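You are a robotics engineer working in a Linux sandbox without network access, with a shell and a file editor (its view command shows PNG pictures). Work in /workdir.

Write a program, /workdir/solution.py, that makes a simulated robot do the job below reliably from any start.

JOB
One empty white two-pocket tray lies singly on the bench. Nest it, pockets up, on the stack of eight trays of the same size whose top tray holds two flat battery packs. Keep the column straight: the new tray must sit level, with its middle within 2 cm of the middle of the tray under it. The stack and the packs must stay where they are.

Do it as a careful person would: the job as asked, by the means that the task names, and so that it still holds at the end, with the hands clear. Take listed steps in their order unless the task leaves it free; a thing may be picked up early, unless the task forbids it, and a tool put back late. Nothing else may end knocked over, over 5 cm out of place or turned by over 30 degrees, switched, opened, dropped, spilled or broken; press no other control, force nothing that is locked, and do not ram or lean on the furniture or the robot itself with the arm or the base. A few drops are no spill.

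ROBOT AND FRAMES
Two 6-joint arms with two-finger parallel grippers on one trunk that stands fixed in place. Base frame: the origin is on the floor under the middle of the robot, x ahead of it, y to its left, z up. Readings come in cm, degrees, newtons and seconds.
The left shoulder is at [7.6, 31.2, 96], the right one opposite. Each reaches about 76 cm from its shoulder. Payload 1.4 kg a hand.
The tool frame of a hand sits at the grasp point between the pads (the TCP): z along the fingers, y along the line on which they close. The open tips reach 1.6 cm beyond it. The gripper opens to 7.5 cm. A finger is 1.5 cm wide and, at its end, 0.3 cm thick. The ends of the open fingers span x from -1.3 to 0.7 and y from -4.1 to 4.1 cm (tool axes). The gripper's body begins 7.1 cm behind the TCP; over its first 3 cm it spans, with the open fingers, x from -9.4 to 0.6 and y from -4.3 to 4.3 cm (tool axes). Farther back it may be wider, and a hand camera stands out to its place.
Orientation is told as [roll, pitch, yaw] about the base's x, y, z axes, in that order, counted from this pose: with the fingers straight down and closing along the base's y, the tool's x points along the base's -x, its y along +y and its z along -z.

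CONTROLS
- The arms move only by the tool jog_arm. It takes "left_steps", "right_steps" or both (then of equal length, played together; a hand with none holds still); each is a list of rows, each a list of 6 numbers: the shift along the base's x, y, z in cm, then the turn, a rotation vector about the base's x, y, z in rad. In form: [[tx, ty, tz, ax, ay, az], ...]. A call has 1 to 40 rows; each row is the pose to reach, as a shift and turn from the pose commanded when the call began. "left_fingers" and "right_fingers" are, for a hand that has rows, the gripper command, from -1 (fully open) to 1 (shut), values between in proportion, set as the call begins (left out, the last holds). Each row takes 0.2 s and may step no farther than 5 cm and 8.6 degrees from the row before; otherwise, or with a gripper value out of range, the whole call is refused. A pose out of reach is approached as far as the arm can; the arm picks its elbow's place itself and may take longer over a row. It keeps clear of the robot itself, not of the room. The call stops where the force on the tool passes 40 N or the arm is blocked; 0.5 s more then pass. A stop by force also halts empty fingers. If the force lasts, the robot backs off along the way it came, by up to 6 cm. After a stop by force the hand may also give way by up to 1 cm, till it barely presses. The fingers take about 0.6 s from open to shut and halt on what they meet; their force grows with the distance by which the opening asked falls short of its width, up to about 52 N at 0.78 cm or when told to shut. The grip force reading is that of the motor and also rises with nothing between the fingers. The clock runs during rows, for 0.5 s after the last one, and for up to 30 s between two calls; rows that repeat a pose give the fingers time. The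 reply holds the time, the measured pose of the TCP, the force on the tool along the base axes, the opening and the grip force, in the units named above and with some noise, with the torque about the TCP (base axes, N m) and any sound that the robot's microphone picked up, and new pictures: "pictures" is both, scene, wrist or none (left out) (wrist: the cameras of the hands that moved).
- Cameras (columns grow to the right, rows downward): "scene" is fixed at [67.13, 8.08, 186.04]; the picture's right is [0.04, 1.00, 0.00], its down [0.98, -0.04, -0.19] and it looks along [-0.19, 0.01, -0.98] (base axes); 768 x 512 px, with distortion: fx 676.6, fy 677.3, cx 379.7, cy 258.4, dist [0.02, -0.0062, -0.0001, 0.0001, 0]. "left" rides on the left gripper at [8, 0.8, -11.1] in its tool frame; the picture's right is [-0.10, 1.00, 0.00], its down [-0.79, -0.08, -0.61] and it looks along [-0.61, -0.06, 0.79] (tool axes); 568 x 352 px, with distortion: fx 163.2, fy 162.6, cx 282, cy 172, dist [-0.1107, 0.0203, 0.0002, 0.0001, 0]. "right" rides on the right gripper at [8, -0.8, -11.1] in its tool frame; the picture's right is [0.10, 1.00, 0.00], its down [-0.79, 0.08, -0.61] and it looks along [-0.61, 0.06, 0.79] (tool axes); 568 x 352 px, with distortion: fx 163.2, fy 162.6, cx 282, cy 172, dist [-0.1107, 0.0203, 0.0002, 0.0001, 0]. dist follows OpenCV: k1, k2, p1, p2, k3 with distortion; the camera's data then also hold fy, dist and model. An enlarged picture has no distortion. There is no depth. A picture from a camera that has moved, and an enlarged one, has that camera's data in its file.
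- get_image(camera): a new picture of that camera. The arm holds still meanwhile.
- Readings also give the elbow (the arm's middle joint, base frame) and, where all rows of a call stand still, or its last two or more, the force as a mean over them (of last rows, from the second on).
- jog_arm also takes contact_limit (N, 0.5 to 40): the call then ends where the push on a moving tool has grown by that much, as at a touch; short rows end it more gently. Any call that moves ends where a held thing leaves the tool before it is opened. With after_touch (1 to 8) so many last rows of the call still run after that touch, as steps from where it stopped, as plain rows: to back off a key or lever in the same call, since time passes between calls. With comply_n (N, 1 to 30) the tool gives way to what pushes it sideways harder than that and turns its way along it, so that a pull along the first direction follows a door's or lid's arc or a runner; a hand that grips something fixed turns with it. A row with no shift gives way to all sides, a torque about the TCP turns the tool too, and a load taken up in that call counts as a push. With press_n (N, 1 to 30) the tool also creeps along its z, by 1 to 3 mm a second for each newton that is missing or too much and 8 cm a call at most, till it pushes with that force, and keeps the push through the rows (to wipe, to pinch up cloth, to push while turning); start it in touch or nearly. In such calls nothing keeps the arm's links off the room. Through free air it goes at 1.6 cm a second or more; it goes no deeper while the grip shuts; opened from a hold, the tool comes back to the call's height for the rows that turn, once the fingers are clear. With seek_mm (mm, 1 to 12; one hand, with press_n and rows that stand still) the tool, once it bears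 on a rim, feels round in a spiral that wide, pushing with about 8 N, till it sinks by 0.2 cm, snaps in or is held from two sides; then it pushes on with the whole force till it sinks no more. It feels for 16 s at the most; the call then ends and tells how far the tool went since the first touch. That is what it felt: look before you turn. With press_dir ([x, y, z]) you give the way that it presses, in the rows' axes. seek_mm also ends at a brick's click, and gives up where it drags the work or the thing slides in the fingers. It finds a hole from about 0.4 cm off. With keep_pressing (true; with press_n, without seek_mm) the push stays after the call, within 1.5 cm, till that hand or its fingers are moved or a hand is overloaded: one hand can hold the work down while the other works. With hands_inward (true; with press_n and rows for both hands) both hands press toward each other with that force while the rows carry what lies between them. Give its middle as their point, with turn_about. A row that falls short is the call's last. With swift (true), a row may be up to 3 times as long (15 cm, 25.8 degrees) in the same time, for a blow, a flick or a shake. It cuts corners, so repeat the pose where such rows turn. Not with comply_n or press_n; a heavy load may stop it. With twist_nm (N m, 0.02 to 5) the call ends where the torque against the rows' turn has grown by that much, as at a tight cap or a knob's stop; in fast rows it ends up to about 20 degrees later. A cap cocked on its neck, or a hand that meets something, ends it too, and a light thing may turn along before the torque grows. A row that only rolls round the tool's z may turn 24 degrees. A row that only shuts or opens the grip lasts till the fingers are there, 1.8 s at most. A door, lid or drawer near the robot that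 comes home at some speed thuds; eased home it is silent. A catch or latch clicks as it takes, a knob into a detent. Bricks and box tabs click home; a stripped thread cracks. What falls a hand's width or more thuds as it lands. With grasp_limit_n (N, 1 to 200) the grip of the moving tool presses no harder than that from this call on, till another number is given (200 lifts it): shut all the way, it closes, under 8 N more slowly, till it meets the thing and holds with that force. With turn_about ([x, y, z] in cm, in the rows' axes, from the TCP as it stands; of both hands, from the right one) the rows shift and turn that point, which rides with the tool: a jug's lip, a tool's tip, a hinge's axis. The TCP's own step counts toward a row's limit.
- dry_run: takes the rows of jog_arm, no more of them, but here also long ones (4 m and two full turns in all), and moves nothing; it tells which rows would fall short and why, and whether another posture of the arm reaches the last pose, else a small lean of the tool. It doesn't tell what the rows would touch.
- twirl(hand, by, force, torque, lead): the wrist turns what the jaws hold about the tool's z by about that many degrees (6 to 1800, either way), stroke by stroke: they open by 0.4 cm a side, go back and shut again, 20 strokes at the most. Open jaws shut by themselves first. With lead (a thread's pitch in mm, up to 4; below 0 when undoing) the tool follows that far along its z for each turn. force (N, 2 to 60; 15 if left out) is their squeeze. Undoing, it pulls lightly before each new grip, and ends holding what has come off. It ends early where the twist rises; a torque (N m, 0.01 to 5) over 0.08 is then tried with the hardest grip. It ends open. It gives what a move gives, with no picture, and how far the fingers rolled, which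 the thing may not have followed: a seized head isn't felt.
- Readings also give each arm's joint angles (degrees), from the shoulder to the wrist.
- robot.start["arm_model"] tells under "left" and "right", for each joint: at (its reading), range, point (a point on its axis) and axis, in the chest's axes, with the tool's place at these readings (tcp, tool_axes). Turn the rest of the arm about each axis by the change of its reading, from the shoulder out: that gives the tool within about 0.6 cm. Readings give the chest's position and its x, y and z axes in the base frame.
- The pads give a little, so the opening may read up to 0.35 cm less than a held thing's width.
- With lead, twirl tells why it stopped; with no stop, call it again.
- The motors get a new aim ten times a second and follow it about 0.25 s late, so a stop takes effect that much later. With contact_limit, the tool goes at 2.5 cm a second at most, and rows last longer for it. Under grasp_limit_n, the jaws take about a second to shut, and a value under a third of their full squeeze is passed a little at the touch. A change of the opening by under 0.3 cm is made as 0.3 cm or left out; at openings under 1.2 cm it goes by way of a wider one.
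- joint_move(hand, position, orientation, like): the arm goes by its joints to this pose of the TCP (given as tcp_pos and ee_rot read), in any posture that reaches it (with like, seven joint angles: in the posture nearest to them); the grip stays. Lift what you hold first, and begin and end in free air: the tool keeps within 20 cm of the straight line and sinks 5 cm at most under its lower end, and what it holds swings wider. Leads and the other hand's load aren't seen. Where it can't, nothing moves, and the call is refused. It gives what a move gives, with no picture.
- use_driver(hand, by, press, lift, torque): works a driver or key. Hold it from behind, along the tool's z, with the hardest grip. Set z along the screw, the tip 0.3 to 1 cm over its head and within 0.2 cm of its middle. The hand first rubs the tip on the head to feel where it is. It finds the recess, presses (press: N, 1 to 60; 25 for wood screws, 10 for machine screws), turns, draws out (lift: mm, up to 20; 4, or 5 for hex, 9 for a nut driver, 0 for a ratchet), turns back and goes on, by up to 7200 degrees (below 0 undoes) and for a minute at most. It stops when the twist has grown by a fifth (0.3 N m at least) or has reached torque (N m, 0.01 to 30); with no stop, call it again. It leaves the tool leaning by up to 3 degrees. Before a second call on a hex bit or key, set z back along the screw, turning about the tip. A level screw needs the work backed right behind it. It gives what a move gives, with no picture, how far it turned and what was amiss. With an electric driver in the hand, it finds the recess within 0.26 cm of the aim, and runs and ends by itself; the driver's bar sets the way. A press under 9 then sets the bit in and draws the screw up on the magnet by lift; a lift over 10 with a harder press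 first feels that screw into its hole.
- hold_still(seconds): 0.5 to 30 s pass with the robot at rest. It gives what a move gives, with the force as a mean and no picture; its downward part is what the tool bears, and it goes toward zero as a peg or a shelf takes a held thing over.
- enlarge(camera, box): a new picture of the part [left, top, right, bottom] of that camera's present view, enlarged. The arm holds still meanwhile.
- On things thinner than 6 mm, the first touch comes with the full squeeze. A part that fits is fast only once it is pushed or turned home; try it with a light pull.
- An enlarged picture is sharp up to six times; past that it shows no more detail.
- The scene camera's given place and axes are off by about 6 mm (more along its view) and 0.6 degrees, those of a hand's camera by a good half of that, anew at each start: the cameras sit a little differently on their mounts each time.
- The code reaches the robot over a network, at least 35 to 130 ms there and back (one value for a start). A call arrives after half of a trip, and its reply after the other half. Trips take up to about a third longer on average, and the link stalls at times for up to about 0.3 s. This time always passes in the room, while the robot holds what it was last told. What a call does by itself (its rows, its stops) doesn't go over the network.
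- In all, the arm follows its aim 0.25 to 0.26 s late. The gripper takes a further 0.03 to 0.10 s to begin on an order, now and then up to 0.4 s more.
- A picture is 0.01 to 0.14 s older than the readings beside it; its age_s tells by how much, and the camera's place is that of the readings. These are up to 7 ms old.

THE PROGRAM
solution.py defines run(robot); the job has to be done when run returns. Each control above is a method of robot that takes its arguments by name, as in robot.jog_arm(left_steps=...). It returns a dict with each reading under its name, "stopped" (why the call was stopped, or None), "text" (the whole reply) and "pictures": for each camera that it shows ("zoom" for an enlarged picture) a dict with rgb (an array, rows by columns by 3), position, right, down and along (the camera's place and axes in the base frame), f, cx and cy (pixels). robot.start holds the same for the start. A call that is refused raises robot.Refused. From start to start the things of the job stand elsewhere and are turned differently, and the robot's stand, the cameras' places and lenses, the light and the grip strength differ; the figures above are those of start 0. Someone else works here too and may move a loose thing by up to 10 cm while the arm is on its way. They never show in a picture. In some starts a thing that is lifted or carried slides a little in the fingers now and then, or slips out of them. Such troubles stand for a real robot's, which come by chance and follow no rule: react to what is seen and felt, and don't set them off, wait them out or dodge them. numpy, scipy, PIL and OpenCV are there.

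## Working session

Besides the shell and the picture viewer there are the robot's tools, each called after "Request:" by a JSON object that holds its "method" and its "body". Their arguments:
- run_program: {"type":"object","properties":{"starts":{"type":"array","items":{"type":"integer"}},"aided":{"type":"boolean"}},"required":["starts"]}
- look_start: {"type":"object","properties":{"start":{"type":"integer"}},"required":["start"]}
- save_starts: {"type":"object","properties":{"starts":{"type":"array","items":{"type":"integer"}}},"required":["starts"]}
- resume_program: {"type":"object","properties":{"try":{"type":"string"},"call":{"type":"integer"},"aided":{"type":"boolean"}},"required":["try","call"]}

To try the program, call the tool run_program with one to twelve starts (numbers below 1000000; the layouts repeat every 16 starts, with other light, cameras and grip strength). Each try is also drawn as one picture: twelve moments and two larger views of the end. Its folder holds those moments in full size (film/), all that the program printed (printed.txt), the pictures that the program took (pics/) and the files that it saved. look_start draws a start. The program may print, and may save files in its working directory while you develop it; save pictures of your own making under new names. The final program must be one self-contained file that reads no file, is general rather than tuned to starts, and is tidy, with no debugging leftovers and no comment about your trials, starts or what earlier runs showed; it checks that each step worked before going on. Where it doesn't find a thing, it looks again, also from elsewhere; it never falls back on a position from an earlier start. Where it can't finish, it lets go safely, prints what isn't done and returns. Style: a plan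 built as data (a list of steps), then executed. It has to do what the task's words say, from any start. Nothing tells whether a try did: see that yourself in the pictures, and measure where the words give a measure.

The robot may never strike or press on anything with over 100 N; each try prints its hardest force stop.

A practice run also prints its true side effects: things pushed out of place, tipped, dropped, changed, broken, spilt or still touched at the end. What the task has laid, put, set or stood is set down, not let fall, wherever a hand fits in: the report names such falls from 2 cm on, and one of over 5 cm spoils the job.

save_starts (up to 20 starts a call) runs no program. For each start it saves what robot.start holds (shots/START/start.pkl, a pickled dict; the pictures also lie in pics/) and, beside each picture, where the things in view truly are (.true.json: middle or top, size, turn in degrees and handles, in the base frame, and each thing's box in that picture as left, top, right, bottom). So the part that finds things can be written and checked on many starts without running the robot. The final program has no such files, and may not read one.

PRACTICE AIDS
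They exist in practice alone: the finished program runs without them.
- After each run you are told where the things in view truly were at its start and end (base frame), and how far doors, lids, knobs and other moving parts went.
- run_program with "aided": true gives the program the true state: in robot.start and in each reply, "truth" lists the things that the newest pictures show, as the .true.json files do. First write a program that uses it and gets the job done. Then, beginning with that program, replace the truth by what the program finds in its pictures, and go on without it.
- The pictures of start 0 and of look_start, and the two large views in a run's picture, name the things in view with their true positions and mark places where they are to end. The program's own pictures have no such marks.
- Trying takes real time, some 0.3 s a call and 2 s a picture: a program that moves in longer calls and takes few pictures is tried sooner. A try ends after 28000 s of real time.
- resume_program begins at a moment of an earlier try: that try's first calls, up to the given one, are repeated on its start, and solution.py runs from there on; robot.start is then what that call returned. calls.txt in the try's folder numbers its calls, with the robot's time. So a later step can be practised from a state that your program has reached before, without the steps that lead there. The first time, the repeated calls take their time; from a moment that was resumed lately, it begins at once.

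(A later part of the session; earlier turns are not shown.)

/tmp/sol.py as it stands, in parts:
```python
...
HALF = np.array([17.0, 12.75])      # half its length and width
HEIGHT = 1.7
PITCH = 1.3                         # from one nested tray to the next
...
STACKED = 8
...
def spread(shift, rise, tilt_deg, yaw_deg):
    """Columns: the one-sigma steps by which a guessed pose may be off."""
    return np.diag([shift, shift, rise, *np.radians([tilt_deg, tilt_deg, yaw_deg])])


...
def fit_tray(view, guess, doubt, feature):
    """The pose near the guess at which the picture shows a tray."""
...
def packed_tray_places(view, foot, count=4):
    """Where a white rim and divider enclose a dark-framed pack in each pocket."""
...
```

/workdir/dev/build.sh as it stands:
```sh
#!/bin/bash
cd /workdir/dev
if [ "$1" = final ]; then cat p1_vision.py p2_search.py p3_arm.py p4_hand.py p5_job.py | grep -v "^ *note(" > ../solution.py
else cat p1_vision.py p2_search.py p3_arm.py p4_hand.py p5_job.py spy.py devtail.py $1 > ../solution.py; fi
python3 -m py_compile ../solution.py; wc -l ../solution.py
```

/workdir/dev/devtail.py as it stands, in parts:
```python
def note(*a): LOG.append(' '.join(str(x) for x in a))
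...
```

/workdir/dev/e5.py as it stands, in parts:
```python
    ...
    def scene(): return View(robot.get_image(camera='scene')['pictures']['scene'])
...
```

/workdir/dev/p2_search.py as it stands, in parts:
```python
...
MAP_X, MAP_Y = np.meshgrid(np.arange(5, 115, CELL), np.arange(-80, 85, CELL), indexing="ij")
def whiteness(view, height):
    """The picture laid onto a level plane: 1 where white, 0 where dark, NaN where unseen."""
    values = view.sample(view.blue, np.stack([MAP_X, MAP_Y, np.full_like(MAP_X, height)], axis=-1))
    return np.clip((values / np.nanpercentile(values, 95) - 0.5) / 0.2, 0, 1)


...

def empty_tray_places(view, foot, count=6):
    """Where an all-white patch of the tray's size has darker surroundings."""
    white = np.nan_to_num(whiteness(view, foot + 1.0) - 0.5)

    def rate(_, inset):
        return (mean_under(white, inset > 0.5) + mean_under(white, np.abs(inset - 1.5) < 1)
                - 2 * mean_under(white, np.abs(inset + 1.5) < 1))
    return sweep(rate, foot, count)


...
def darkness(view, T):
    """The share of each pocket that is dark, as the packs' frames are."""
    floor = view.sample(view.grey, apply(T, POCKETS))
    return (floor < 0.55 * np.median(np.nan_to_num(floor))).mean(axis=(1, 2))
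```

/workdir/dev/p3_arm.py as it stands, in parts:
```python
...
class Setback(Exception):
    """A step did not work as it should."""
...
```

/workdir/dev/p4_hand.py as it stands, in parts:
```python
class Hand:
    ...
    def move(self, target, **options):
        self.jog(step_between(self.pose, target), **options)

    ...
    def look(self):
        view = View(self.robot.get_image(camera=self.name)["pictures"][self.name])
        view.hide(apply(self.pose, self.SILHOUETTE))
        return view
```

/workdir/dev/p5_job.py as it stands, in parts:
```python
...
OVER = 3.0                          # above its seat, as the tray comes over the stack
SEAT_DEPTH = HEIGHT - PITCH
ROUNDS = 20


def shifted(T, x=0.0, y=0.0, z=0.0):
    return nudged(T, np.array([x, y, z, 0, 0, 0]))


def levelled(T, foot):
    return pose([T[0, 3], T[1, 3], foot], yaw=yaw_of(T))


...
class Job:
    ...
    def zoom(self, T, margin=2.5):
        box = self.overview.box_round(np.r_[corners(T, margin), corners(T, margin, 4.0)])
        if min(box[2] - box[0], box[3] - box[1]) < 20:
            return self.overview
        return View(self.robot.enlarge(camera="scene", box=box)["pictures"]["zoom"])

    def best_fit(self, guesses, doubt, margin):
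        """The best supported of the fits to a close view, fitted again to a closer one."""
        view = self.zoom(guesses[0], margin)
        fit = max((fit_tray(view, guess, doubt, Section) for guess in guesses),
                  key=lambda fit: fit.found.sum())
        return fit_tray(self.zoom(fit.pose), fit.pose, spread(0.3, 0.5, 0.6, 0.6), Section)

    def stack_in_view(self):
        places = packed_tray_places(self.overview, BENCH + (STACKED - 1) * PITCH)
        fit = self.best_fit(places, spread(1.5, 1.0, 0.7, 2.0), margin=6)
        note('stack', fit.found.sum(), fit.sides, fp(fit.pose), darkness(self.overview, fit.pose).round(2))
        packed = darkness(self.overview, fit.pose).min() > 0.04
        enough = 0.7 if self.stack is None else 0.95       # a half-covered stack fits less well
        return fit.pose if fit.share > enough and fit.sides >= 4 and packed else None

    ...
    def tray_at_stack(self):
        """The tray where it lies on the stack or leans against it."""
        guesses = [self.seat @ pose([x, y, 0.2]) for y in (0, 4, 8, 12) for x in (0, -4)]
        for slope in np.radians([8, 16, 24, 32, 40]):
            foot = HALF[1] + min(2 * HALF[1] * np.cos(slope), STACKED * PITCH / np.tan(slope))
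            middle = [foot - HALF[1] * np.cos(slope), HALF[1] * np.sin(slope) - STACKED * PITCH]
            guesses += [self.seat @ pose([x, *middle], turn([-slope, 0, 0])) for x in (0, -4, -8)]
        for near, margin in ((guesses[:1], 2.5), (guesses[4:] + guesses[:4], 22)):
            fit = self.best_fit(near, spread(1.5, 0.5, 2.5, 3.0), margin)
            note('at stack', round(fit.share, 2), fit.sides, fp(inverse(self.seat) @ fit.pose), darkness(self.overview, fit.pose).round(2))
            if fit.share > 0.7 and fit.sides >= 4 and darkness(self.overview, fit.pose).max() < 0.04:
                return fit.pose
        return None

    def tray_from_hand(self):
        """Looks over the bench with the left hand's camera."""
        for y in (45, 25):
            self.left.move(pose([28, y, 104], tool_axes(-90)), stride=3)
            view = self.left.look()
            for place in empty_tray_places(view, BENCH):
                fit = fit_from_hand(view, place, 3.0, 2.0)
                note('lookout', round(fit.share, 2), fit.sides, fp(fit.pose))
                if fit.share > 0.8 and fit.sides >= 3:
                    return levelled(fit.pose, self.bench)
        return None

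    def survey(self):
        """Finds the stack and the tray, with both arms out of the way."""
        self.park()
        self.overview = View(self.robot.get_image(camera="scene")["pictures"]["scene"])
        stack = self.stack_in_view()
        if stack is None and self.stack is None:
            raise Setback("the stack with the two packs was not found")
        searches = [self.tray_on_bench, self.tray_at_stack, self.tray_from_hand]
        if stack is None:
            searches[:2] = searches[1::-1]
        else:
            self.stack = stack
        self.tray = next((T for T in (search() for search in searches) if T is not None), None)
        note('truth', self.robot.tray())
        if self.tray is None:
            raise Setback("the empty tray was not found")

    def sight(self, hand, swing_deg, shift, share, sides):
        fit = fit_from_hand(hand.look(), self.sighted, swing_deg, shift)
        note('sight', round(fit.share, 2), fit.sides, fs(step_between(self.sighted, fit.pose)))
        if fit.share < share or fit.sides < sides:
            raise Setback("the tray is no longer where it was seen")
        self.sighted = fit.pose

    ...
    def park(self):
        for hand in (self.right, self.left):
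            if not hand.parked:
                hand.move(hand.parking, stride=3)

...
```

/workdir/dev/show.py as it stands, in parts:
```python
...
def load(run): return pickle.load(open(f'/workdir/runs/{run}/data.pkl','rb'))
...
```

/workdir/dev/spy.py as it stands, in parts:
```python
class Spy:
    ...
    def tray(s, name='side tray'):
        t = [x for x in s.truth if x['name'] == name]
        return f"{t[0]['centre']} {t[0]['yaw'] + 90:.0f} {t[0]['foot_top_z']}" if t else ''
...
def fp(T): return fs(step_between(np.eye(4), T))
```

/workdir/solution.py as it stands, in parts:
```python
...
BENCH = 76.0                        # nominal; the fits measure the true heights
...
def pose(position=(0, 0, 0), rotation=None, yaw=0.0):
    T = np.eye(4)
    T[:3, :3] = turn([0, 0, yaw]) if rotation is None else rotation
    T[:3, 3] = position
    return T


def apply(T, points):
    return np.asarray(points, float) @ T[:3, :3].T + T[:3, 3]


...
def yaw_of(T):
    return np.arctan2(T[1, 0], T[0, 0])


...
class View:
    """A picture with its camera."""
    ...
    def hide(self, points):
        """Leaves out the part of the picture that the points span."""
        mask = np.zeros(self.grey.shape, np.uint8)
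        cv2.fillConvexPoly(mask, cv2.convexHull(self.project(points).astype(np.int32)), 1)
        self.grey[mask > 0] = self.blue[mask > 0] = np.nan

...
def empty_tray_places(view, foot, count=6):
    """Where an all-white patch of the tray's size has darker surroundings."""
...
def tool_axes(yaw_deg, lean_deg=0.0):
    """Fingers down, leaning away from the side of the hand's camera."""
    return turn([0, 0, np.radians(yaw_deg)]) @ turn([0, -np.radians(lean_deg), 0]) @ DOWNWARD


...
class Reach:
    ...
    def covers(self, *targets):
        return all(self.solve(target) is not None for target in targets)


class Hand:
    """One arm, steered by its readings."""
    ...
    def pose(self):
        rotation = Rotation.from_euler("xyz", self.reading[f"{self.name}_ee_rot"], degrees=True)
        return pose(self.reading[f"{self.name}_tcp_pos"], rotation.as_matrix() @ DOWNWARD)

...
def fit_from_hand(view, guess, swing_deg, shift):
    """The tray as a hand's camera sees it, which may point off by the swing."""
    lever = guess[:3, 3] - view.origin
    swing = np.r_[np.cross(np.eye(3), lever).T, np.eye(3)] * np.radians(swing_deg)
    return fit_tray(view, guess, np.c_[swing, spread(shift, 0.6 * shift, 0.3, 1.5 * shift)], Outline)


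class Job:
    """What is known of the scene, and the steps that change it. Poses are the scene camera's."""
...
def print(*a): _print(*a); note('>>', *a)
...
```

```bash
cd /workdir && ./dev/build.sh final && cat > dev/t8.py <<'E'
import sys,pickle,json,glob
sys.path.insert(0,'/workdir')
from solution import *
class R: pass
r=R(); r.start=pickle.load(open('/workdir/shots/0/start.pkl','rb'))
j=Job(r)
for x in (25,30,35,40,45):
  for z in (100,104,110):
    print(x,z,[ (yaw,lean,[int(j.left.reach.covers(pose([x,y,z],tool_axes(yaw,lean)))) for y in (10,25,40)]) for yaw,lean in ((-90,0),(0,0),(180,0),(0,-20),(0,20))])
# tray places in all layouts
for s in range(16):
    t=json.load(open(glob.glob(f'/workdir/shots/{s}/pics/*scene.true.json')[0]))
    items=t if isinstance(t,list) else t.get('things',t)
    print(s,[(i['name'],i['centre'],i.get('yaw')) for i in items if i['name'] in('side tray','left tray')], [i['name'] for i in items][:12] if s==0 else '')
E
python3 dev/t8.py
```

```text
901 ../solution.py
25 100 [(-90, 0, [1, 1, 1]), (0, 0, [1, 1, 1]), (180, 0, [0, 0, 0]), (0, -20, [0, 0, 0]), (0, 20, [1, 1, 1])]
25 104 [(-90, 0, [0, 0, 0]), (0, 0, [0, 0, 0]), (180, 0, [0, 0, 0]), (0, -20, [0, 0, 0]), (0, 20, [1, 1, 1])]
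25 110 [(-90, 0, [0, 0, 0]), (0, 0, [0, 0, 0]), (180, 0, [0, 0, 0]), (0, -20, [0, 0, 0]), (0, 20, [0, 0, 0])]
30 100 [(-90, 0, [1, 1, 1]), (0, 0, [1, 1, 1]), (180, 0, [0, 0, 0]), (0, -20, [0, 0, 0]), (0, 20, [1, 1, 1])]
30 104 [(-90, 0, [0, 0, 0]), (0, 0, [0, 0, 0]), (180, 0, [0, 0, 0]), (0, -20, [0, 0, 0]), (0, 20, [1, 1, 1])]
30 110 [(-90, 0, [0, 0, 0]), (0, 0, [0, 0, 0]), (180, 0, [0, 0, 0]), (0, -20, [0, 0, 0]), (0, 20, [0, 0, 0])]
35 100 [(-90, 0, [0, 1, 1]), (0, 0, [0, 1, 1]), (180, 0, [0, 0, 0]), (0, -20, [0, 0, 0]), (0, 20, [1, 1, 1])]
35 104 [(-90, 0, [0, 0, 0]), (0, 0, [0, 0, 0]), (180, 0, [0, 0, 0]), (0, -20, [0, 0, 0]), (0, 20, [1, 1, 1])]
35 110 [(-90, 0, [0, 0, 0]), (0, 0, [0, 0, 0]), (180, 0, [0, 0, 0]), (0, -20, [0, 0, 0]), (0, 20, [0, 0, 0])]
40 100 [(-90, 0, [0, 1, 1]), (0, 0, [0, 0, 0]), (180, 0, [0, 0, 0]), (0, -20, [0, 0, 0]), (0, 20, [1, 1, 1])]
40 104 [(-90, 0, [0, 0, 0]), (0, 0, [0, 0, 0]), (180, 0, [0, 0, 0]), (0, -20, [0, 0, 0]), (0, 20, [1, 1, 1])]
40 110 [(-90, 0, [0, 0, 0]), (0, 0, [0, 0, 0]), (180, 0, [0, 0, 0]), (0, -20, [0, 0, 0]), (0, 20, [0, 0, 0])]
45 100 [(-90, 0, [0, 0, 0]), (0, 0, [0, 0, 0]), (180, 0, [0, 0, 0]), (0, -20, [0, 0, 0]), (0, 20, [1, 1, 1])]
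45 104 [(-90, 0, [0, 0, 0]), (0, 0, [0, 0, 0]), (180, 0, [0, 0, 0]), (0, -20, [0, 0, 0]), (0, 20, [1, 1, 1])]
45 110 [(-90, 0, [0, 0, 0]), (0, 0, [0, 0, 0]), (180, 0, [0, 0, 0]), (0, -20, [0, 0, 0]), (0, 20, [0, 0, 0])]
0 [('side tray', [60.7, 27.2, 76.8], -90.0), ('left tray', [55.4, -18.7, 85.9], -92.0)] ['side tray', 'left tray', 'plain battery pack', 'laid tape strip', 'lead of pack b one zero two', 'battery tray', 'battery tray', 'battery tray', 'battery tray', 'battery tray', 'battery tray', 'battery tray']
1 [('side tray', [66.0, 25.6, 76.8], -90.0), ('left tray', [60.4, -18.7, 85.9], -92.0)] 
2 [('side tray', [52.0, 21.0, 76.8], -90.0), ('left tray', [50.4, -23.7, 85.9], -92.0)] 
3 [('side tray', [48.4, 18.3, 76.8], -90.0), ('left tray', [55.4, -18.7, 85.9], -92.0)] 
4 [('side tray', [48.4, 33.9, 76.8], -90.0), ('left tray', [55.4, -18.7, 85.9], -92.0)] 
5 [('side tray', [44.7, 19.7, 76.8], -90.0), ('left tray', [50.4, -18.7, 85.9], -92.0)] 
6 [('side tray', [58.2, 24.6, 76.8], -90.0), ('left tray', [50.4, -18.7, 85.9], -92.0)] 
7 [('side tray', [55.1, 18.2, 76.8], -90.0), ('left tray', [55.4, -18.7, 85.9], -92.0)] 
8 [('side tray', [63.4, 19.3, 76.8], -90.0), ('left tray', [60.4, -18.7, 85.9], -92.0)] 
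9 [('side tray', [53.5, 15.6, 76.8], -90.0), ('left tray', [60.4, -23.7, 85.9], -92.0)] 
10 [('side tray', [50.6, 17.8, 76.8], -90.0), ('left tray', [55.4, -18.7, 85.9], -92.0)] 
11 [('side tray', [57.9, 20.5, 76.8], -90.0), ('left tray', [65.4, -18.7, 85.9], -92.0)] 
12 [('side tray', [46.0, 29.3, 76.8], -90.0), ('left tray', [50.4, -18.7, 85.9], -92.0)] 
13 [('side tray', [57.2, 24.8, 76.8], -90.0), ('left tray', [55.4, -18.7, 85.9], -92.0)] 
14 [('side tray', [50.3, 22.1, 76.8], -90.0), ('left tray', [55.4, -18.7, 85.9], -92.0)] 
15 [('side tray', [68.5, 27.7, 76.8], -90.0), ('left tray', [60.4, -18.7, 85.9], -92.0)] 
```

View /workdir/start0/pics/000_scene.png

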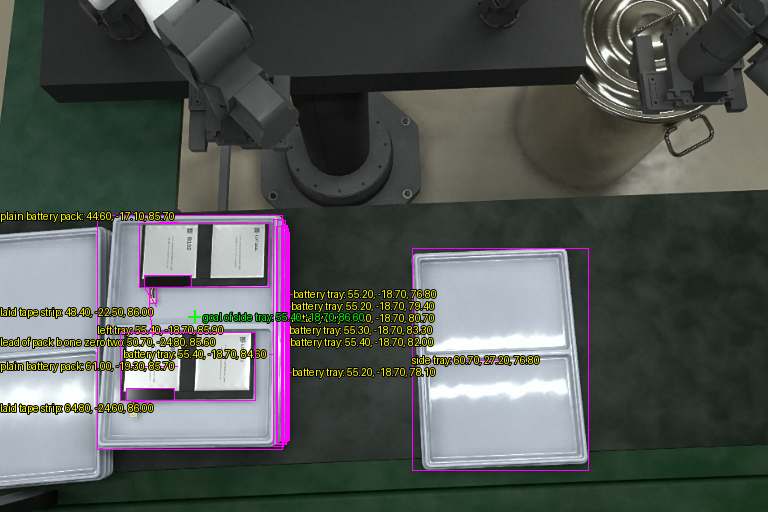

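```bash
cd /workdir && cat > dev/t9.py <<'E'
import sys,pickle,json,glob,warnings
warnings.simplefilter('ignore')
sys.path.insert(0,'/workdir')
from solution import *
class R: pass
for s in map(int,sys.argv[1:]):
    r=R(); r.start=pickle.load(open(f'/workdir/shots/{s}/start.pkl','rb'))
    j=Job(r)
    t=json.load(open(glob.glob(f'/workdir/shots/{s}/pics/*scene.true.json')[0]))
    items=t if isinstance(t,list) else t.get('things',t)
    c=[i['centre'] for i in items if i['name']=='side tray'][0]
    view=View(r.start['pictures']['left']); view.hide(apply(j.left.pose,Hand.SILHOUETTE))
    out=[]
    for place in empty_tray_places(view,BENCH):
        f=fit_from_hand(view,place,3.0,2.0)
        out.append(f"{f.pose[:2,3].round(0)} {np.degrees(yaw_of(f.pose)):.0f} n={f.found.sum()} sh={f.share:.2f} s={f.sides}")
    print(s,c[:2],j.left.pose[:3,3].round(0),'\n    '+' | '.join(out))
E
(python3 dev/t9.py 0 1 2 3 4 5 6 7 > /tmp/a.txt &  python3 dev/t9.py 8 9 10 11 12 13 14 15 > /tmp/b.txt; wait); cat /tmp/a.txt /tmp/b.txt
```

```text
0 [60.7, 27.2] [ 25.  48. 103.] 
    [ 53. -41.] 4 n=17 sh=0.57 s=4 | [ 67. -32.] -96 n=21 sh=0.68 s=4 | [ 66. -31.] 84 n=20 sh=0.67 s=4 | [ 58. -44.] -4 n=19 sh=0.56 s=4 | [ 66. -30.] -96 n=21 sh=0.70 s=4 | [ 54. -42.] 11 n=15 sh=0.50 s=4
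1 [66.0, 25.6] [25. 47. 99.] 
    [ 68. -33.] 81 n=25 sh=0.74 s=4 | [ 56. -32.] -97 n=23 sh=0.66 s=4 | [ 68. -30.] -16 n=25 sh=0.81 s=4 | [ 69. -26.] 77 n=17 sh=0.63 s=3 | [ 60. -33.] -45 n=11 sh=0.29 s=2 | [ 51. -35.] -49 n=9 sh=0.35 s=2
2 [52.0, 21.0] [26. 46. 98.] 
    [ 68. -35.] -12 n=26 sh=0.68 s=4 | [ 75. -42.] 83 n=24 sh=0.63 s=3 | [ 62. -29.] -8 n=21 sh=0.57 s=3 | [ 65. -31.] 89 n=30 sh=0.79 s=4 | [ 70. -37.] -11 n=25 sh=0.66 s=4 | [ 69. -36.] -11 n=25 sh=0.66 s=4
3 [48.4, 18.3] [ 26.  46. 101.] 
    [ 70. -40.] -12 n=21 sh=0.55 s=4 | [49. 19.] -2 n=16 sh=1.00 s=2 | [45. 24.] 88 n=16 sh=0.84 s=2 | [ 72. -54.] -10 n=16 sh=0.47 s=4 | [ 79. -41.] 84 n=11 sh=0.32 s=1 | [ 72. -42.] -10 n=20 sh=0.53 s=4
4 [48.4, 33.9] [24. 49. 99.] 
    [ 80. -35.] 88 n=15 sh=0.47 s=3 | [ 74. -30.] -10 n=21 sh=0.66 s=4 | [ 81. -37.] 84 n=18 sh=0.56 s=3 | [ 75. -31.] -11 n=20 sh=0.59 s=4 | [ 65. -46.] -1 n=18 sh=0.53 s=4 | [ 77. -42.] -1 n=17 sh=0.45 s=3
5 [44.7, 19.7] [26. 47. 98.] 
    [ 75. -50.] 3 n=17 sh=0.55 s=3 | [43. 14.] -85 n=22 sh=1.00 s=3 | [46. 20.] 3 n=17 sh=1.00 s=3 | [43. 14.] -85 n=22 sh=1.00 s=3 | [ 85. -46.] -78 n=13 sh=0.34 s=2 | [ 73. -43.] -1 n=18 sh=0.55 s=3
6 [58.2, 24.6] [25. 47. 98.] 
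    [ 66. -39.] -10 n=24 sh=0.73 s=4 | [ 69. -55.] -3 n=12 sh=0.39 s=3 | [ 73. -42.] 80 n=22 sh=0.58 s=3 | [ 67. -42.] -9 n=23 sh=0.68 s=4 | [ 74. -49.] 84 n=18 sh=0.49 s=3 | [ 67. -41.] -10 n=23 sh=0.68 s=4
7 [55.1, 18.2] [26. 46. 99.] 
    [ 91. -60.] -88 n=4 sh=0.11 s=1 | [ 79. -60.] -0 n=16 sh=0.48 s=4 | [ 91. -55.] -87 n=4 sh=0.11 s=1 | [ 89. -48.] -87 n=12 sh=0.32 s=3 | [ 70. -25.] 87 n=15 sh=0.50 s=2 | [52. 21.] -90 n=12 sh=1.00 s=2
8 [63.4, 19.3] [ 26.  46. 102.] 
    [ 79. -44.] -90 n=15 sh=0.39 s=3 | [ 79. -47.] -88 n=14 sh=0.37 s=3 | [ 58. -22.] -88 n=14 sh=0.47 s=2 | [ 80. -54.] -89 n=10 sh=0.26 s=3 | [ 65. -30.] -4 n=13 sh=0.34 s=3 | [ 72. -61.] 19 n=7 sh=0.20 s=2
9 [53.5, 15.6] [27. 45. 98.] 
    [100. -45.] -88 n=10 sh=0.29 s=3 | [ 94. -77.] -90 n=7 sh=0.19 s=2 | [52. 20.] -85 n=13 sh=1.00 s=2 | [ 79. -51.] 0 n=13 sh=0.37 s=3 | [104. -49.] 87 n=12 sh=0.34 s=3 | [ 84. -39.] 0 n=20 sh=0.53 s=3
10 [50.6, 17.8] [26. 46. 99.] 
    [48. 17.] -2 n=18 sh=1.00 s=3 | [44. 19.] -91 n=17 sh=0.85 s=2 | [ 69. -40.] -93 n=26 sh=0.70 s=4 | [48. 17.] -1 n=18 sh=1.00 s=3 | [ 68. -47.] -93 n=23 sh=0.70 s=4 | [47. 17.] -1 n=17 sh=1.00 s=3
11 [57.9, 20.5] [ 26.  46. 102.] 
    [110. -56.] -90 n=3 sh=0.09 s=1 | [ 81. -35.] -14 n=23 sh=0.66 s=4 | [ 65. -53.] -87 n=17 sh=0.50 s=3 | [111. -55.] 0 n=1 sh=0.03 s=0 | [115. -48.] -89 n=3 sh=0.12 s=1 | [ 77. -28.] -98 n=19 sh=0.68 s=3
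12 [46.0, 29.3] [ 24.  48. 103.] 
    [ 62. -34.] -95 n=22 sh=0.61 s=4 | [45. 30.] -0 n=16 sh=1.00 s=3 | [ 59. -50.] -7 n=12 sh=0.40 s=3 | [41. 34.] -90 n=14 sh=0.74 s=2 | [ 55. -48.] -0 n=20 sh=0.71 s=4 | [ 64. -32.] -12 n=21 sh=0.66 s=4
13 [57.2, 24.8] [25. 47. 99.] 
    [ 64. -31.] 83 n=25 sh=0.74 s=4 | [ 64. -29.] -95 n=25 sh=0.76 s=4 | [ 65. -28.] -15 n=23 sh=0.74 s=4 | [ 65. -24.] 80 n=18 sh=0.67 s=3 | [ 51. -35.] 5 n=9 sh=0.36 s=2 | [ 65. -32.] 83 n=25 sh=0.74 s=4
14 [50.3, 22.1] [26. 47. 98.] 
    [ 85. -40.] 82 n=14 sh=0.45 s=3 | [ 74. -38.] -11 n=20 sh=0.53 s=4 | [ 62. -46.] -8 n=21 sh=0.64 s=4 | [ 87. -42.] 81 n=15 sh=0.48 s=3 | [ 74. -38.] -10 n=20 sh=0.53 s=4 | [ 73. -30.] -13 n=21 sh=0.62 s=4
15 [68.5, 27.7] [25. 48. 98.] 
    [ 77. -40.] -10 n=22 sh=0.58 s=4 | [ 66. -50.] -8 n=16 sh=0.53 s=3 | [ 75. -42.] 86 n=24 sh=0.63 s=4 | [ 75. -42.] 85 n=24 sh=0.63 s=4 | [ 78. -53.] -7 n=13 sh=0.35 s=3 | [ 76. -40.] -9 n=22 sh=0.58 s=4
```

View /workdir/start0/pics/000_left.png

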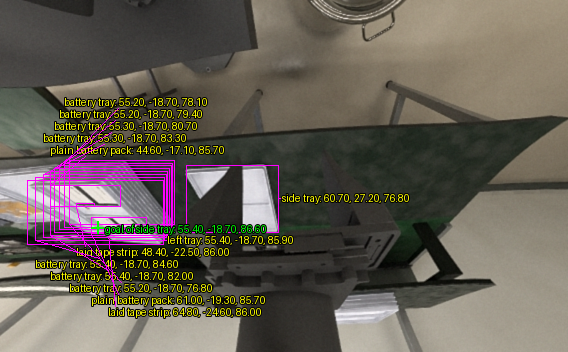

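```bash
cd /workdir/dev && python3 - <<'E'
import re
p=open('p2_search.py').read()
p=p.replace('''def empty_tray_places(view, foot, count=6):
    """Where an all-white patch of the tray's size has darker surroundings."""
    white = np.nan_to_num(whiteness(view, foot + 1.0) - 0.5)
''','''def empty_tray_places(view, foot, left_of=-np.inf, count=6):
    """Where an all-white patch of the tray's size has darker surroundings."""
    white = np.nan_to_num(whiteness(view, foot + 1.0) - 0.5) * (MAP_Y > left_of)
''')
open('p2_search.py','w').write(p)
p=open('p5_job.py').read()
old=p[p.index('    def best_fit('):p.index('    def stack_in_view(')]
new='''    def best_fit(self, guesses, doubt, margin, empty):
        """The best supported of the fits to a close view, fitted again to a closer one."""
        view = self.zoom(guesses[0], margin)
        fit = max((fit_tray(view, guess, doubt, Section) for guess in guesses),
                  key=lambda fit: (self.looks_empty(fit.pose) == empty, fit.found.sum()))
        return fit_tray(self.zoom(fit.pose), fit.pose, spread(0.3, 0.5, 0.6, 0.6), Section)

    def looks_empty(self, T):
        return darkness(self.overview, T).max() < DARK

'''
p=p.replace(old,new)
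p=p.replace("fit = self.best_fit(places, spread(1.5, 1.0, 0.7, 2.0), margin=6)","fit = self.best_fit(places, spread(1.5, 1.0, 0.7, 2.0), margin=6, empty=False)")
p=p.replace("packed = darkness(self.overview, fit.pose).min() > 0.04","packed = darkness(self.overview, fit.pose).min() > DARK")
p=p.replace("fit = self.best_fit(near, spread(1.5, 0.5, 2.5, 3.0), margin)","fit = self.best_fit(near, spread(1.5, 0.5, 2.5, 3.0), margin, empty=True)")
p=p.replace("if fit.share > 0.7 and fit.sides >= 4 and darkness(self.overview, fit.pose).max() < 0.04:","if fit.share > 0.7 and fit.sides >= 4 and self.looks_empty(fit.pose):")
p=p.replace("SEAT_DEPTH = HEIGHT - PITCH\n","SEAT_DEPTH = HEIGHT - PITCH\nDARK = 0.04                         # a pocket with a pack in it has a larger dark share\n")
old=p[p.index('    def tray_from_hand('):p.index('    def survey(')]
new='''    def tray_from_hand(self):
        """Looks over the bench beside the stack with the left hand's camera."""
        edge, fits = self.stack[1, 3] + HALF[1], []
        for x, y in ((32, 22), (42, 32)):
            self.left.move(pose([x, y, 104], tool_axes(0, 20)), stride=3)
            view = self.left.look()
            fits += [fit_from_hand(view, place, 3.0, 2.0)
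                     for place in empty_tray_places(view, BENCH, left_of=edge, count=4)]
        self.park()
        note('lookout', [(int(fit.found.sum()), round(fit.share, 2), fit.sides, fp(fit.pose)) for fit in fits])
        fit = max(fits, key=lambda fit: (fit.pose[1, 3] > edge, fit.found.sum() * fit.share))
        plausible = fit.pose[1, 3] > edge and fit.share > 0.8 and fit.sides >= 3
        return levelled(fit.pose, self.bench) if plausible else None

'''
p=p.replace(old,new)
open('p5_job.py','w').write(p)
E
cat > look.py <<'E'
_bench = Job.tray_on_bench
def tray_on_bench(self):
    if getattr(self, 'blinded', 0) < 1:
        self.blinded = 1
        return None
    return _bench(self)
Job.tray_on_bench = tray_on_bench
E
./build.sh look.py
```

```text
968 ../solution.py
```

Request:
{"method": "run_program", "body": {"starts": [0,5,15], "aided": true}}

```text
start 0: the program ran to its end; ended at 150 s after 119 calls; force stops 0; side effects: none; picture: runs/022_start0/film.png
truly, at the start (base frame, cm): side tray middle [60.7, 27.2, 76.8], turned -90.0 degrees; left tray middle [55.4, -18.7, 85.9], turned -92.0 degrees; plain battery pack middle [44.6, -17.1, 85.7], turned -92.0 degrees; laid tape strip middle [48.4, -22.5, 86.0], turned -92.0 degrees; lead of pack b one zero two middle [50.7, -24.8, 85.6], turned to -0.8 degrees (shut 0.0, open 90.0); battery tray middle [55.4, -18.7, 84.6], turned -92.0 degrees; battery tray middle [55.3, -18.7, 83.3], turned -92.0 degrees; battery tray middle [55.4, -18.7, 82.0], turned -92.0 degrees; battery tray middle [55.3, -18.7, 80.7], turned -92.0 degrees; battery tray middle [55.2, -18.7, 79.4], turned -91.0 degrees; battery tray middle [55.2, -18.7, 78.1], turned -92.0 degrees; battery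 tray middle [55.2, -18.7, 76.8], turned -92.0 degrees; plain battery pack middle [61.0, -19.3, 85.7], turned -92.0 degrees; laid tape strip middle [64.8, -24.6, 86.0], turned -92.0 degrees
truly, at the end (base frame, cm): side tray middle [55.2, -18.8, 87.3], turned -92.0 degrees; left tray middle [55.4, -18.7, 85.9], turned -92.0 degrees; battery tray middle [55.4, -18.7, 84.6], turned -92.0 degrees; battery tray middle [55.3, -18.7, 83.3], turned -92.0 degrees; battery tray middle [55.4, -18.7, 82.0], turned -92.0 degrees; large tray middle [57.9, -48.1, 79.5], turned -88.0 degrees; battery tray middle [55.3, -18.7, 80.7], turned -92.0 degrees; large battery tray middle [57.8, -48.0, 78.1], turned -87.0 degrees; battery tray middle [55.2, -18.7, 79.4], turned -91.0 degrees
truly, parts that move: lead of pack b one zero two turns from 0 (shut) to 90 (open) degrees: -0.8 at the start, -0.8 to -0.8 on the way, -0.8 at the end; lead of pack b one zero one turns from 0 (shut) to 90 (open) degrees: -0.8 at the start, -0.8 to -0.8 on the way, -0.8 at the end
The tray is nested on the stack.

start 5: the program ran to its end; ended at 95 s after 82 calls; force stops 0; side effects: none; picture: runs/022_start5/film.png
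truly, at the start (base frame, cm): side tray middle [44.7, 19.7, 76.8], turned -90.0 degrees; left tray middle [50.4, -18.7, 85.9], turned -92.0 degrees; plain battery pack middle [39.6, -17.1, 85.7], turned -92.0 degrees; laid tape strip middle [43.4, -22.5, 86.0], turned -92.0 degrees; lead of pack b one zero two middle [45.7, -24.8, 85.6], turned to -0.8 degrees (shut 0.0, open 90.0); battery tray middle [50.4, -18.7, 84.6], turned -92.0 degrees; battery tray middle [50.3, -18.7, 83.3], turned -92.0 degrees; battery tray middle [50.4, -18.7, 82.0], turned -92.0 degrees; battery tray middle [50.3, -18.7, 80.7], turned -92.0 degrees; battery tray middle [50.2, -18.7, 79.4], turned -91.0 degrees; battery tray middle [50.2, -18.7, 78.1], turned -92.0 degrees; battery tray middle [50.2, -18.7, 76.8], turned -92.0 degrees; plain battery pack middle [56.0, -19.3, 85.7], turned -92.0 degrees; laid tape strip middle [59.8, -24.6, 86.0], turned -92.0 degrees; lead of pack b one zero one middle [62.0, -26.9, 85.6], turned to -0.8 degrees (shut 0.0, open 90.0)
truly, at the end (base frame, cm): side tray middle [50.3, -18.8, 87.3], turned -92.0 degrees; left tray middle [50.4, -18.7, 85.9], turned -92.0 degrees; laid tape strip middle [43.4, -22.5, 86.0], turned -92.0 degrees; lead of pack b one zero two middle [45.7, -24.8, 85.6], turned to -0.8 degrees (shut 0.0, open 90.0); plain battery pack middle [39.6, -17.1, 85.7], turned -92.0 degrees; battery tray middle [50.4, -18.7, 84.6], turned -92.0 degrees; battery tray middle [50.3, -18.7, 83.3], turned -92.0 degrees; large tray middle [52.9, -48.1, 79.5], turned -88.0 degrees; battery tray middle [50.4, -18.7, 82.0], turned -92.0 degrees; large battery tray middle [52.8, -48.0, 78.1], turned -87.0 degrees; battery tray middle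 [50.3, -18.7, 80.7], turned -92.0 degrees; large battery tray middle [52.7, -48.0, 76.8], turned -87.0 degrees; battery tray middle [50.2, -18.7, 79.4], turned -91.0 degrees; battery tray middle [50.2, -18.7, 78.1], turned -92.0 degrees; plain battery pack middle [56.0, -19.3, 85.7], turned -92.0 degrees; battery tray middle [50.2, -18.7, 76.8], turned -91.0 degrees
truly, parts that move: lead of pack b one zero two turns from 0 (shut) to 90 (open) degrees: -0.8 at the start, -0.8 to -0.8 on the way, -0.8 at the end; lead of pack b one zero one turns from 0 (shut) to 90 (open) degrees: -0.8 at the start, -0.8 to -0.8 on the way, -0.8 at the end
The tray is nested on the stack.

start 15: the program ran to its end; ended at 146 s after 112 calls; force stops 0; side effects: none; picture: runs/022_start15/film.png
truly, at the start (base frame, cm): side tray middle [68.5, 27.7, 76.8], turned -90.0 degrees; left tray middle [60.4, -18.7, 85.9], turned -92.0 degrees; plain battery pack middle [49.6, -17.2, 85.7], turned -92.0 degrees; laid tape strip middle [53.4, -22.5, 86.0], turned -92.0 degrees; lead of pack b one zero two middle [55.7, -24.8, 85.6], turned to -0.8 degrees (shut 0.0, open 90.0); battery tray middle [60.4, -18.7, 84.6], turned -92.0 degrees; battery tray middle [60.3, -18.7, 83.3], turned -92.0 degrees; battery tray middle [60.4, -18.7, 82.0], turned -92.0 degrees; battery tray middle [60.3, -18.7, 80.7], turned -92.0 degrees; battery tray middle [60.2, -18.7, 79.4], turned -91.0 degrees; battery tray middle [60.1, -18.7, 78.1], turned -92.0 degrees; battery tray middle [60.2, -18.7, 76.8], turned -92.0 degrees; plain battery pack middle [66.0, -19.3, 85.7], turned -92.0 degrees; laid tape strip middle [69.8, -24.6, 86.0], turned -92.0 degrees
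truly, at the end (base frame, cm): side tray middle [60.6, -18.6, 87.3], turned -92.0 degrees; left tray middle [60.4, -18.7, 85.9], turned -92.0 degrees
truly, parts that move: lead of pack b one zero two turns from 0 (shut) to 90 (open) degrees: -0.8 at the start, -0.8 to -0.8 on the way, -0.8 at the end; lead of pack b one zero one turns from 0 (shut) to 90 (open) degrees: -0.8 at the start, -0.8 to -0.8 on the way, -0.8 at the end
The tray is nested on the stack.
```

```bash
cd /workdir && for s in 0 5 15; do echo == $s; grep -v "^  m" runs/022_start$s/notes.txt | cut -c1-600; done; ls runs/022_start0/pics | head -20
```

```text
== 0
stack 46 5 56.91 -19.08 85.71 0.08 -0.72 -1.64 [0.13 0.15]
at stack 1.0 5 -0.00 0.00 -1.30 -0.00 -0.01 0.00 [0.13 0.15]
at stack 0.54 3 2.76 22.43 -5.42 -26.89 -4.59 0.48 [0.01 0.  ]
lookout [(17, np.float64(1.0), 3, '61.52 27.90 77.55 0.86 -1.73 0.48'), (15, np.float64(0.71), 2, '58.10 24.27 76.01 1.71 0.68 -88.92'), (17, np.float64(1.0), 3, '61.56 27.89 77.67 0.65 -2.40 0.34'), (17, np.float64(1.0), 3, '61.60 27.88 77.78 0.46 -2.94 0.21'), (24, np.float64(1.0), 3, '61.40 28.58 76.53 1.54 -0.98 0.91'), (24, np.float64(1.0), 3, '61.41 28.58 76.55 1.57 -1.13 0.92'), (17, np.float64(0.61), 2, '57.35 24.37 75.99 1.72 0.46 -89.05'), (17, np.float64(0.61), 2, '57.26 32.55 75.86 0.08 0.35 -89.69')]
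truth [60.7, 27.2, 76.8] 0 [76.0, 77.7]
sight 1.0 4 -0.46 -1.33 0.54 1.85 -1.52 -1.07
sight 1.0 3 -0.17 -0.16 0.12 -0.33 -0.06 0.09
pinch 0.9 0.86 37.1 off -0.22 -0.07 0.61 -0.21 0.29 -0.03 lead -0.10 -0.07 -0.24 0.05 0.33 0.02
pinch 0.6 1.15 22.7 off -0.25 -0.10 0.20 -0.21 0.39 -0.03 lead -0.07 -0.04 -0.29 0.05 0.23 0.02
pinch 0.4 1.15 22.4 off 0.03 -0.15 0.08 -0.21 -0.11 -0.14 lead -0.35 0.01 -0.66 0.05 0.73 0.13
sight 1.0 2 0.11 -0.15 0.08 -0.17 -0.03 -0.16
stack 46 5 56.91 -19.08 85.71 0.02 -0.73 -1.64 [0.14 0.15]
bench 1.0 5 52.91 9.00 76.48 -0.05 -0.64 -2.69 [0. 0.]
truth [51.4, 9.3, 76.8] -3 [76.0, 77.7]
sight 1.0 3 -1.34 1.97 0.89 1.99 -0.58 1.49
sight 0.91 3 -0.16 -0.07 0.08 0.10 -0.02 -0.21
pinch 0.9 0.83 36.9 off -0.09 0.02 0.75 0.19 0.18 -0.19 lead -0.16 -0.10 -0.53 -0.55 0.33 -0.09
pinch 0.6 0.83 35.8 off -0.09 -0.01 0.34 -0.01 0.19 -0.19 lead -0.16 -0.07 -0.48 -0.35 0.32 -0.09
pinch 0.3 1.15 22.9 off -0.12 -0.06 -0.06 -0.10 0.36 -0.29 lead -0.13 -0.02 -0.38 -0.25 0.15 0.00
pinch 0.1 1.15 22.6 off -0.01 0.33 -0.07 0.58 -0.25 -0.26 lead -0.24 -0.41 -0.97 -0.94 0.76 -0.02
sight 0.88 1 0.33 -0.33 0.11 -0.13 -0.50 -0.44
lead 0.55 0.22 0.12 0.58 -1.29 0.28
down
stack 46 5 56.72 -19.13 87.05 -0.11 -0.81 -1.55 [0. 0.]
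at stack 1.0 5 -0.17 -0.05 0.04 -0.17 -0.09 0.09 [0. 0.]
truth [55.2, -18.8, 87.3] -2 [86.4, 88.2]
>> The tray is nested on the stack.
== 5
stack 46 5 49.32 -18.22 84.87 0.78 1.14 -2.35 [0.14 0.14]
at stack 1.0 5 0.00 0.00 -1.29 0.09 0.05 -0.00 [0.14 0.14]
at stack 0.43 5 0.02 12.12 -1.26 0.72 0.02 -0.14 [0.   0.01]
lookout [(30, np.float64(1.0), 4, '42.73 19.64 75.43 -4.06 3.79 2.32'), (30, np.float64(1.0), 4, '42.73 19.64 75.43 -4.01 3.83 2.32'), (28, np.float64(0.9), 3, '41.38 19.26 75.74 1.57 3.35 2.16'), (30, np.float64(1.0), 4, '42.72 19.63 75.43 -3.96 3.87 2.32'), (25, np.float64(1.0), 3, '43.43 18.44 76.70 -2.74 2.31 2.77'), (25, np.float64(1.0), 3, '43.50 18.44 76.68 -2.87 2.50 2.68'), (17, np.float64(0.53), 2, '48.47 20.28 74.48 4.08 0.13 -82.83'), (17, np.float64(0.57), 2, '47.32 22.00 76.02 0.77 -0.36 -84.64')]
truth [44.7, 19.7, 76.8] 0 [76.0, 77.7]
sight 1.0 3 1.81 -0.05 -0.88 -0.46 2.66 0.97
sight 0.92 3 0.45 -0.02 0.11 0.34 0.09 -0.49
pinch 0.9 0.83 35.1 off 0.11 0.09 0.94 0.03 0.10 -0.23 lead -0.05 -0.16 -0.42 -0.47 0.32 -0.04
pinch 0.6 1.16 26.4 off 0.05 0.11 0.35 0.03 0.27 -0.13 lead 0.01 -0.18 -0.49 -0.46 0.15 -0.14
pinch 0.4 1.16 27.5 off 0.16 0.35 0.32 0.74 -0.06 -0.13 lead -0.10 -0.42 -0.99 -1.17 0.48 -0.13
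sight 1.0 2 0.47 0.25 0.18 0.13 -0.66 -0.20
lead 0.61 -0.07 0.32 0.17 -1.89 0.27
down
stack 17 3 48.83 -26.51 86.09 0.57 0.84 -2.45 [0.08 0.04]
at stack 1.0 5 -0.16 -0.11 0.02 -0.16 -0.36 -0.15 [0. 0.]
truth [50.3, -18.8, 87.3] -2 [86.4, 88.2]
>> The tray is nested on the stack.
== 15
stack 46 5 61.57 -19.36 84.78 -0.07 0.01 -1.13 [0.16 0.16]
at stack 1.0 5 0.00 0.00 -1.30 0.01 0.00 0.00 [0.16 0.16]
at stack 0.48 3 1.67 22.49 -5.39 -24.14 -8.46 -1.99 [0. 0.]
lookout [(11, np.float64(0.79), 2, '65.89 23.13 76.30 0.43 -0.21 -90.79'), (11, np.float64(1.0), 2, '69.24 26.69 77.61 -0.30 -1.26 -1.31'), (11, np.float64(0.79), 2, '66.50 23.44 75.67 -1.34 -2.13 -92.96'), (11, np.float64(1.0), 2, '69.32 27.27 77.26 3.34 -0.38 2.08'), (18, np.float64(1.0), 3, '69.33 28.07 77.31 0.46 -1.93 -1.26'), (14, np.float64(0.64), 2, '65.53 32.07 76.35 -0.89 -0.15 88.04'), (14, np.float64(0.61), 2, '65.38 24.12 76.23 1.16 0.18 -90.90'), (18, np.float64(1.0), 3, '69.36 28.07 77.40 0.54 -2.47 -1.21')]
truth [68.5, 27.7, 76.8] 0 [76.0, 77.7]
sight 1.0 4 -0.00 -1.24 0.78 -0.27 -2.20 -0.31
sight 1.0 2 -0.17 0.04 0.15 -0.18 -0.28 0.02
pinch 0.9 0.85 39.5 off -0.21 -0.05 0.70 0.00 0.58 -0.14 lead -0.07 -0.07 -0.36 -0.07 0.20 -0.08
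pinch 0.6 1.15 24.6 off -0.22 -0.02 -0.02 0.00 0.58 -0.14 lead -0.06 -0.10 -0.35 -0.07 0.20 -0.08
pinch 0.4 1.15 24.0 off -0.07 -0.09 -0.06 -0.00 0.28 -0.04 lead -0.21 -0.03 -0.88 -0.07 0.50 -0.18
sight 1.0 2 0.32 0.05 -0.05 0.08 0.01 -0.17
stack 46 5 61.57 -19.36 84.79 -0.08 0.04 -1.13 [0.16 0.16]
bench 1.0 5 56.98 9.50 75.47 -0.74 -0.41 0.29 [0. 0.]
truth [56.1, 10.3, 76.8] 0 [76.0, 77.7]
sight 0.95 3 -1.67 0.62 -0.35 2.25 1.39 -1.71
sight 0.83 3 0.12 -0.13 -0.04 -0.14 0.05 -0.15
pinch 0.9 0.85 35.8 off 0.11 -0.04 0.83 -0.20 -0.35 0.03 lead -0.18 -0.21 -0.60 -0.58 0.66 0.17
pinch 0.6 1.17 24.5 off 0.07 -0.09 0.54 -0.49 -0.26 0.08 lead -0.14 -0.16 -0.61 -0.28 0.56 0.12
pinch 0.4 1.17 24.2 off 0.10 0.20 0.51 0.21 -0.28 0.28 lead -0.17 -0.45 -1.14 -0.98 0.59 -0.08
sight 0.8 2 0.05 0.05 -0.09 0.18 -0.20 0.18
lead 0.51 0.25 0.56 0.60 -1.78 0.41
down
stack 16 3 61.55 -29.02 86.05 0.54 -0.08 -0.85 [0.08 0.04]
at stack 1.0 5 0.16 0.09 0.00 0.20 -0.31 0.10 [0. 0.]
truth [60.6, -18.6, 87.3] -2 [86.4, 88.2]
>> The tray is nested on the stack.
000_left.json
000_left.png
000_right.json
000_right.png
000_scene.json
000_scene.png
003_scene.json
003_scene.png
004_zoom.json
004_zoom.png
005_zoom.json
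005_zoom.png
006_zoom.json
006_zoom.png
007_zoom.json
007_zoom.png
008_zoom.json
008_zoom.png
009_zoom.json
009_zoom.png
```

```bash
cd /workdir/dev && python3 - <<'E'
p=open('p5_job.py').read()
old=p[p.index('    def stack_in_view('):p.index('    def tray_on_bench(')]
new='''    def look_out(self, hand):
        """Two pictures of the bench before the hand, by its own camera."""
        views = []
        for x in (32, 45):
            hand.move(pose([x, np.copysign(25, hand.parking[1, 3]), 104], tool_axes(0, 20)), stride=3)
            views.append(hand.look())
        self.park()
        return views

    def stack_shown_by(self, view):
        places = packed_tray_places(view, BENCH + (STACKED - 1) * PITCH)
        fit = self.best_fit(places, spread(1.5, 1.0, 0.7, 2.0), margin=6, empty=False)
        note('stack', fit.found.sum(), fit.sides, fp(fit.pose), darkness(self.overview, fit.pose).round(2), [fp(p) for p in places] if view is not self.overview else '')
        packed = darkness(self.overview, fit.pose).min() > DARK
        enough = 0.7 if self.stack is None else 0.95       # a half-covered stack fits less well
        return fit.pose if fit.share > enough and fit.sides >= 4 and packed else None

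'''
p=p.replace(old,new)
old=p[p.index('    def tray_from_hand('):p.index('    def sight(')]
new='''    def tray_from_hand(self):
        edge = self.stack[1, 3] + HALF[1]
        fits = [fit_from_hand(view, place, 3.0, 2.0) for view in self.look_out(self.left)
                for place in empty_tray_places(view, BENCH, left_of=edge, count=4)]
        note('lookout', [(int(fit.found.sum()), round(fit.share, 2), fit.sides, fp(fit.pose)) for fit in fits])
        fits = [fit for fit in fits if fit.pose[1, 3] > edge and fit.share > 0.8 and fit.sides >= 3]
        return levelled(max(fits, key=lambda fit: fit.found.sum()).pose, self.bench) if fits else None

    def survey(self):
        """Finds the stack and the tray, with both arms out of the way."""
        self.park()
        self.overview = View(self.robot.get_image(camera="scene")["pictures"]["scene"])
        stack = self.stack_shown_by(self.overview)
        if stack is None and self.stack is None:
            stack = first_found(map(self.stack_shown_by, self.look_out(self.right)))
            if stack is None:
                raise Setback("the stack with the two packs was not found")
        if stack is None:       # the tray may be what covers it
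            searches = [self.tray_at_stack, self.tray_on_bench, self.tray_from_hand]
        else:
            self.stack = stack
            searches = [self.tray_on_bench, self.tray_at_stack, self.tray_from_hand]
        self.tray = first_found(search() for search in searches)
        note('truth', self.robot.tray())
        if self.tray is None:
            raise Setback("the empty tray was not found")

'''
p=p.replace(old,new)
p=p.replace('''def shifted(T, x=0.0''','''def first_found(results):
    return next((result for result in results if result is not None), None)


def shifted(T, x=0.0''')
open('p5_job.py','w').write(p)
E
cat > look.py <<'E'
_shown = Job.stack_shown_by
def stack_shown_by(self, view):
    if getattr(self, 'blinded', 0) < 1:
        self.blinded = 1
        return None
    return _shown(self, view)
Job.stack_shown_by = stack_shown_by
_bench = Job.tray_on_bench
Job.tray_on_bench = lambda self: None
def plan(job): raise SystemExit
_run2 = _run
def _run(robot):
    job = Job(robot)
    try: job.survey()
    except Setback as e: print(e)
E
./build.sh look.py
```

```text
985 ../solution.py
```

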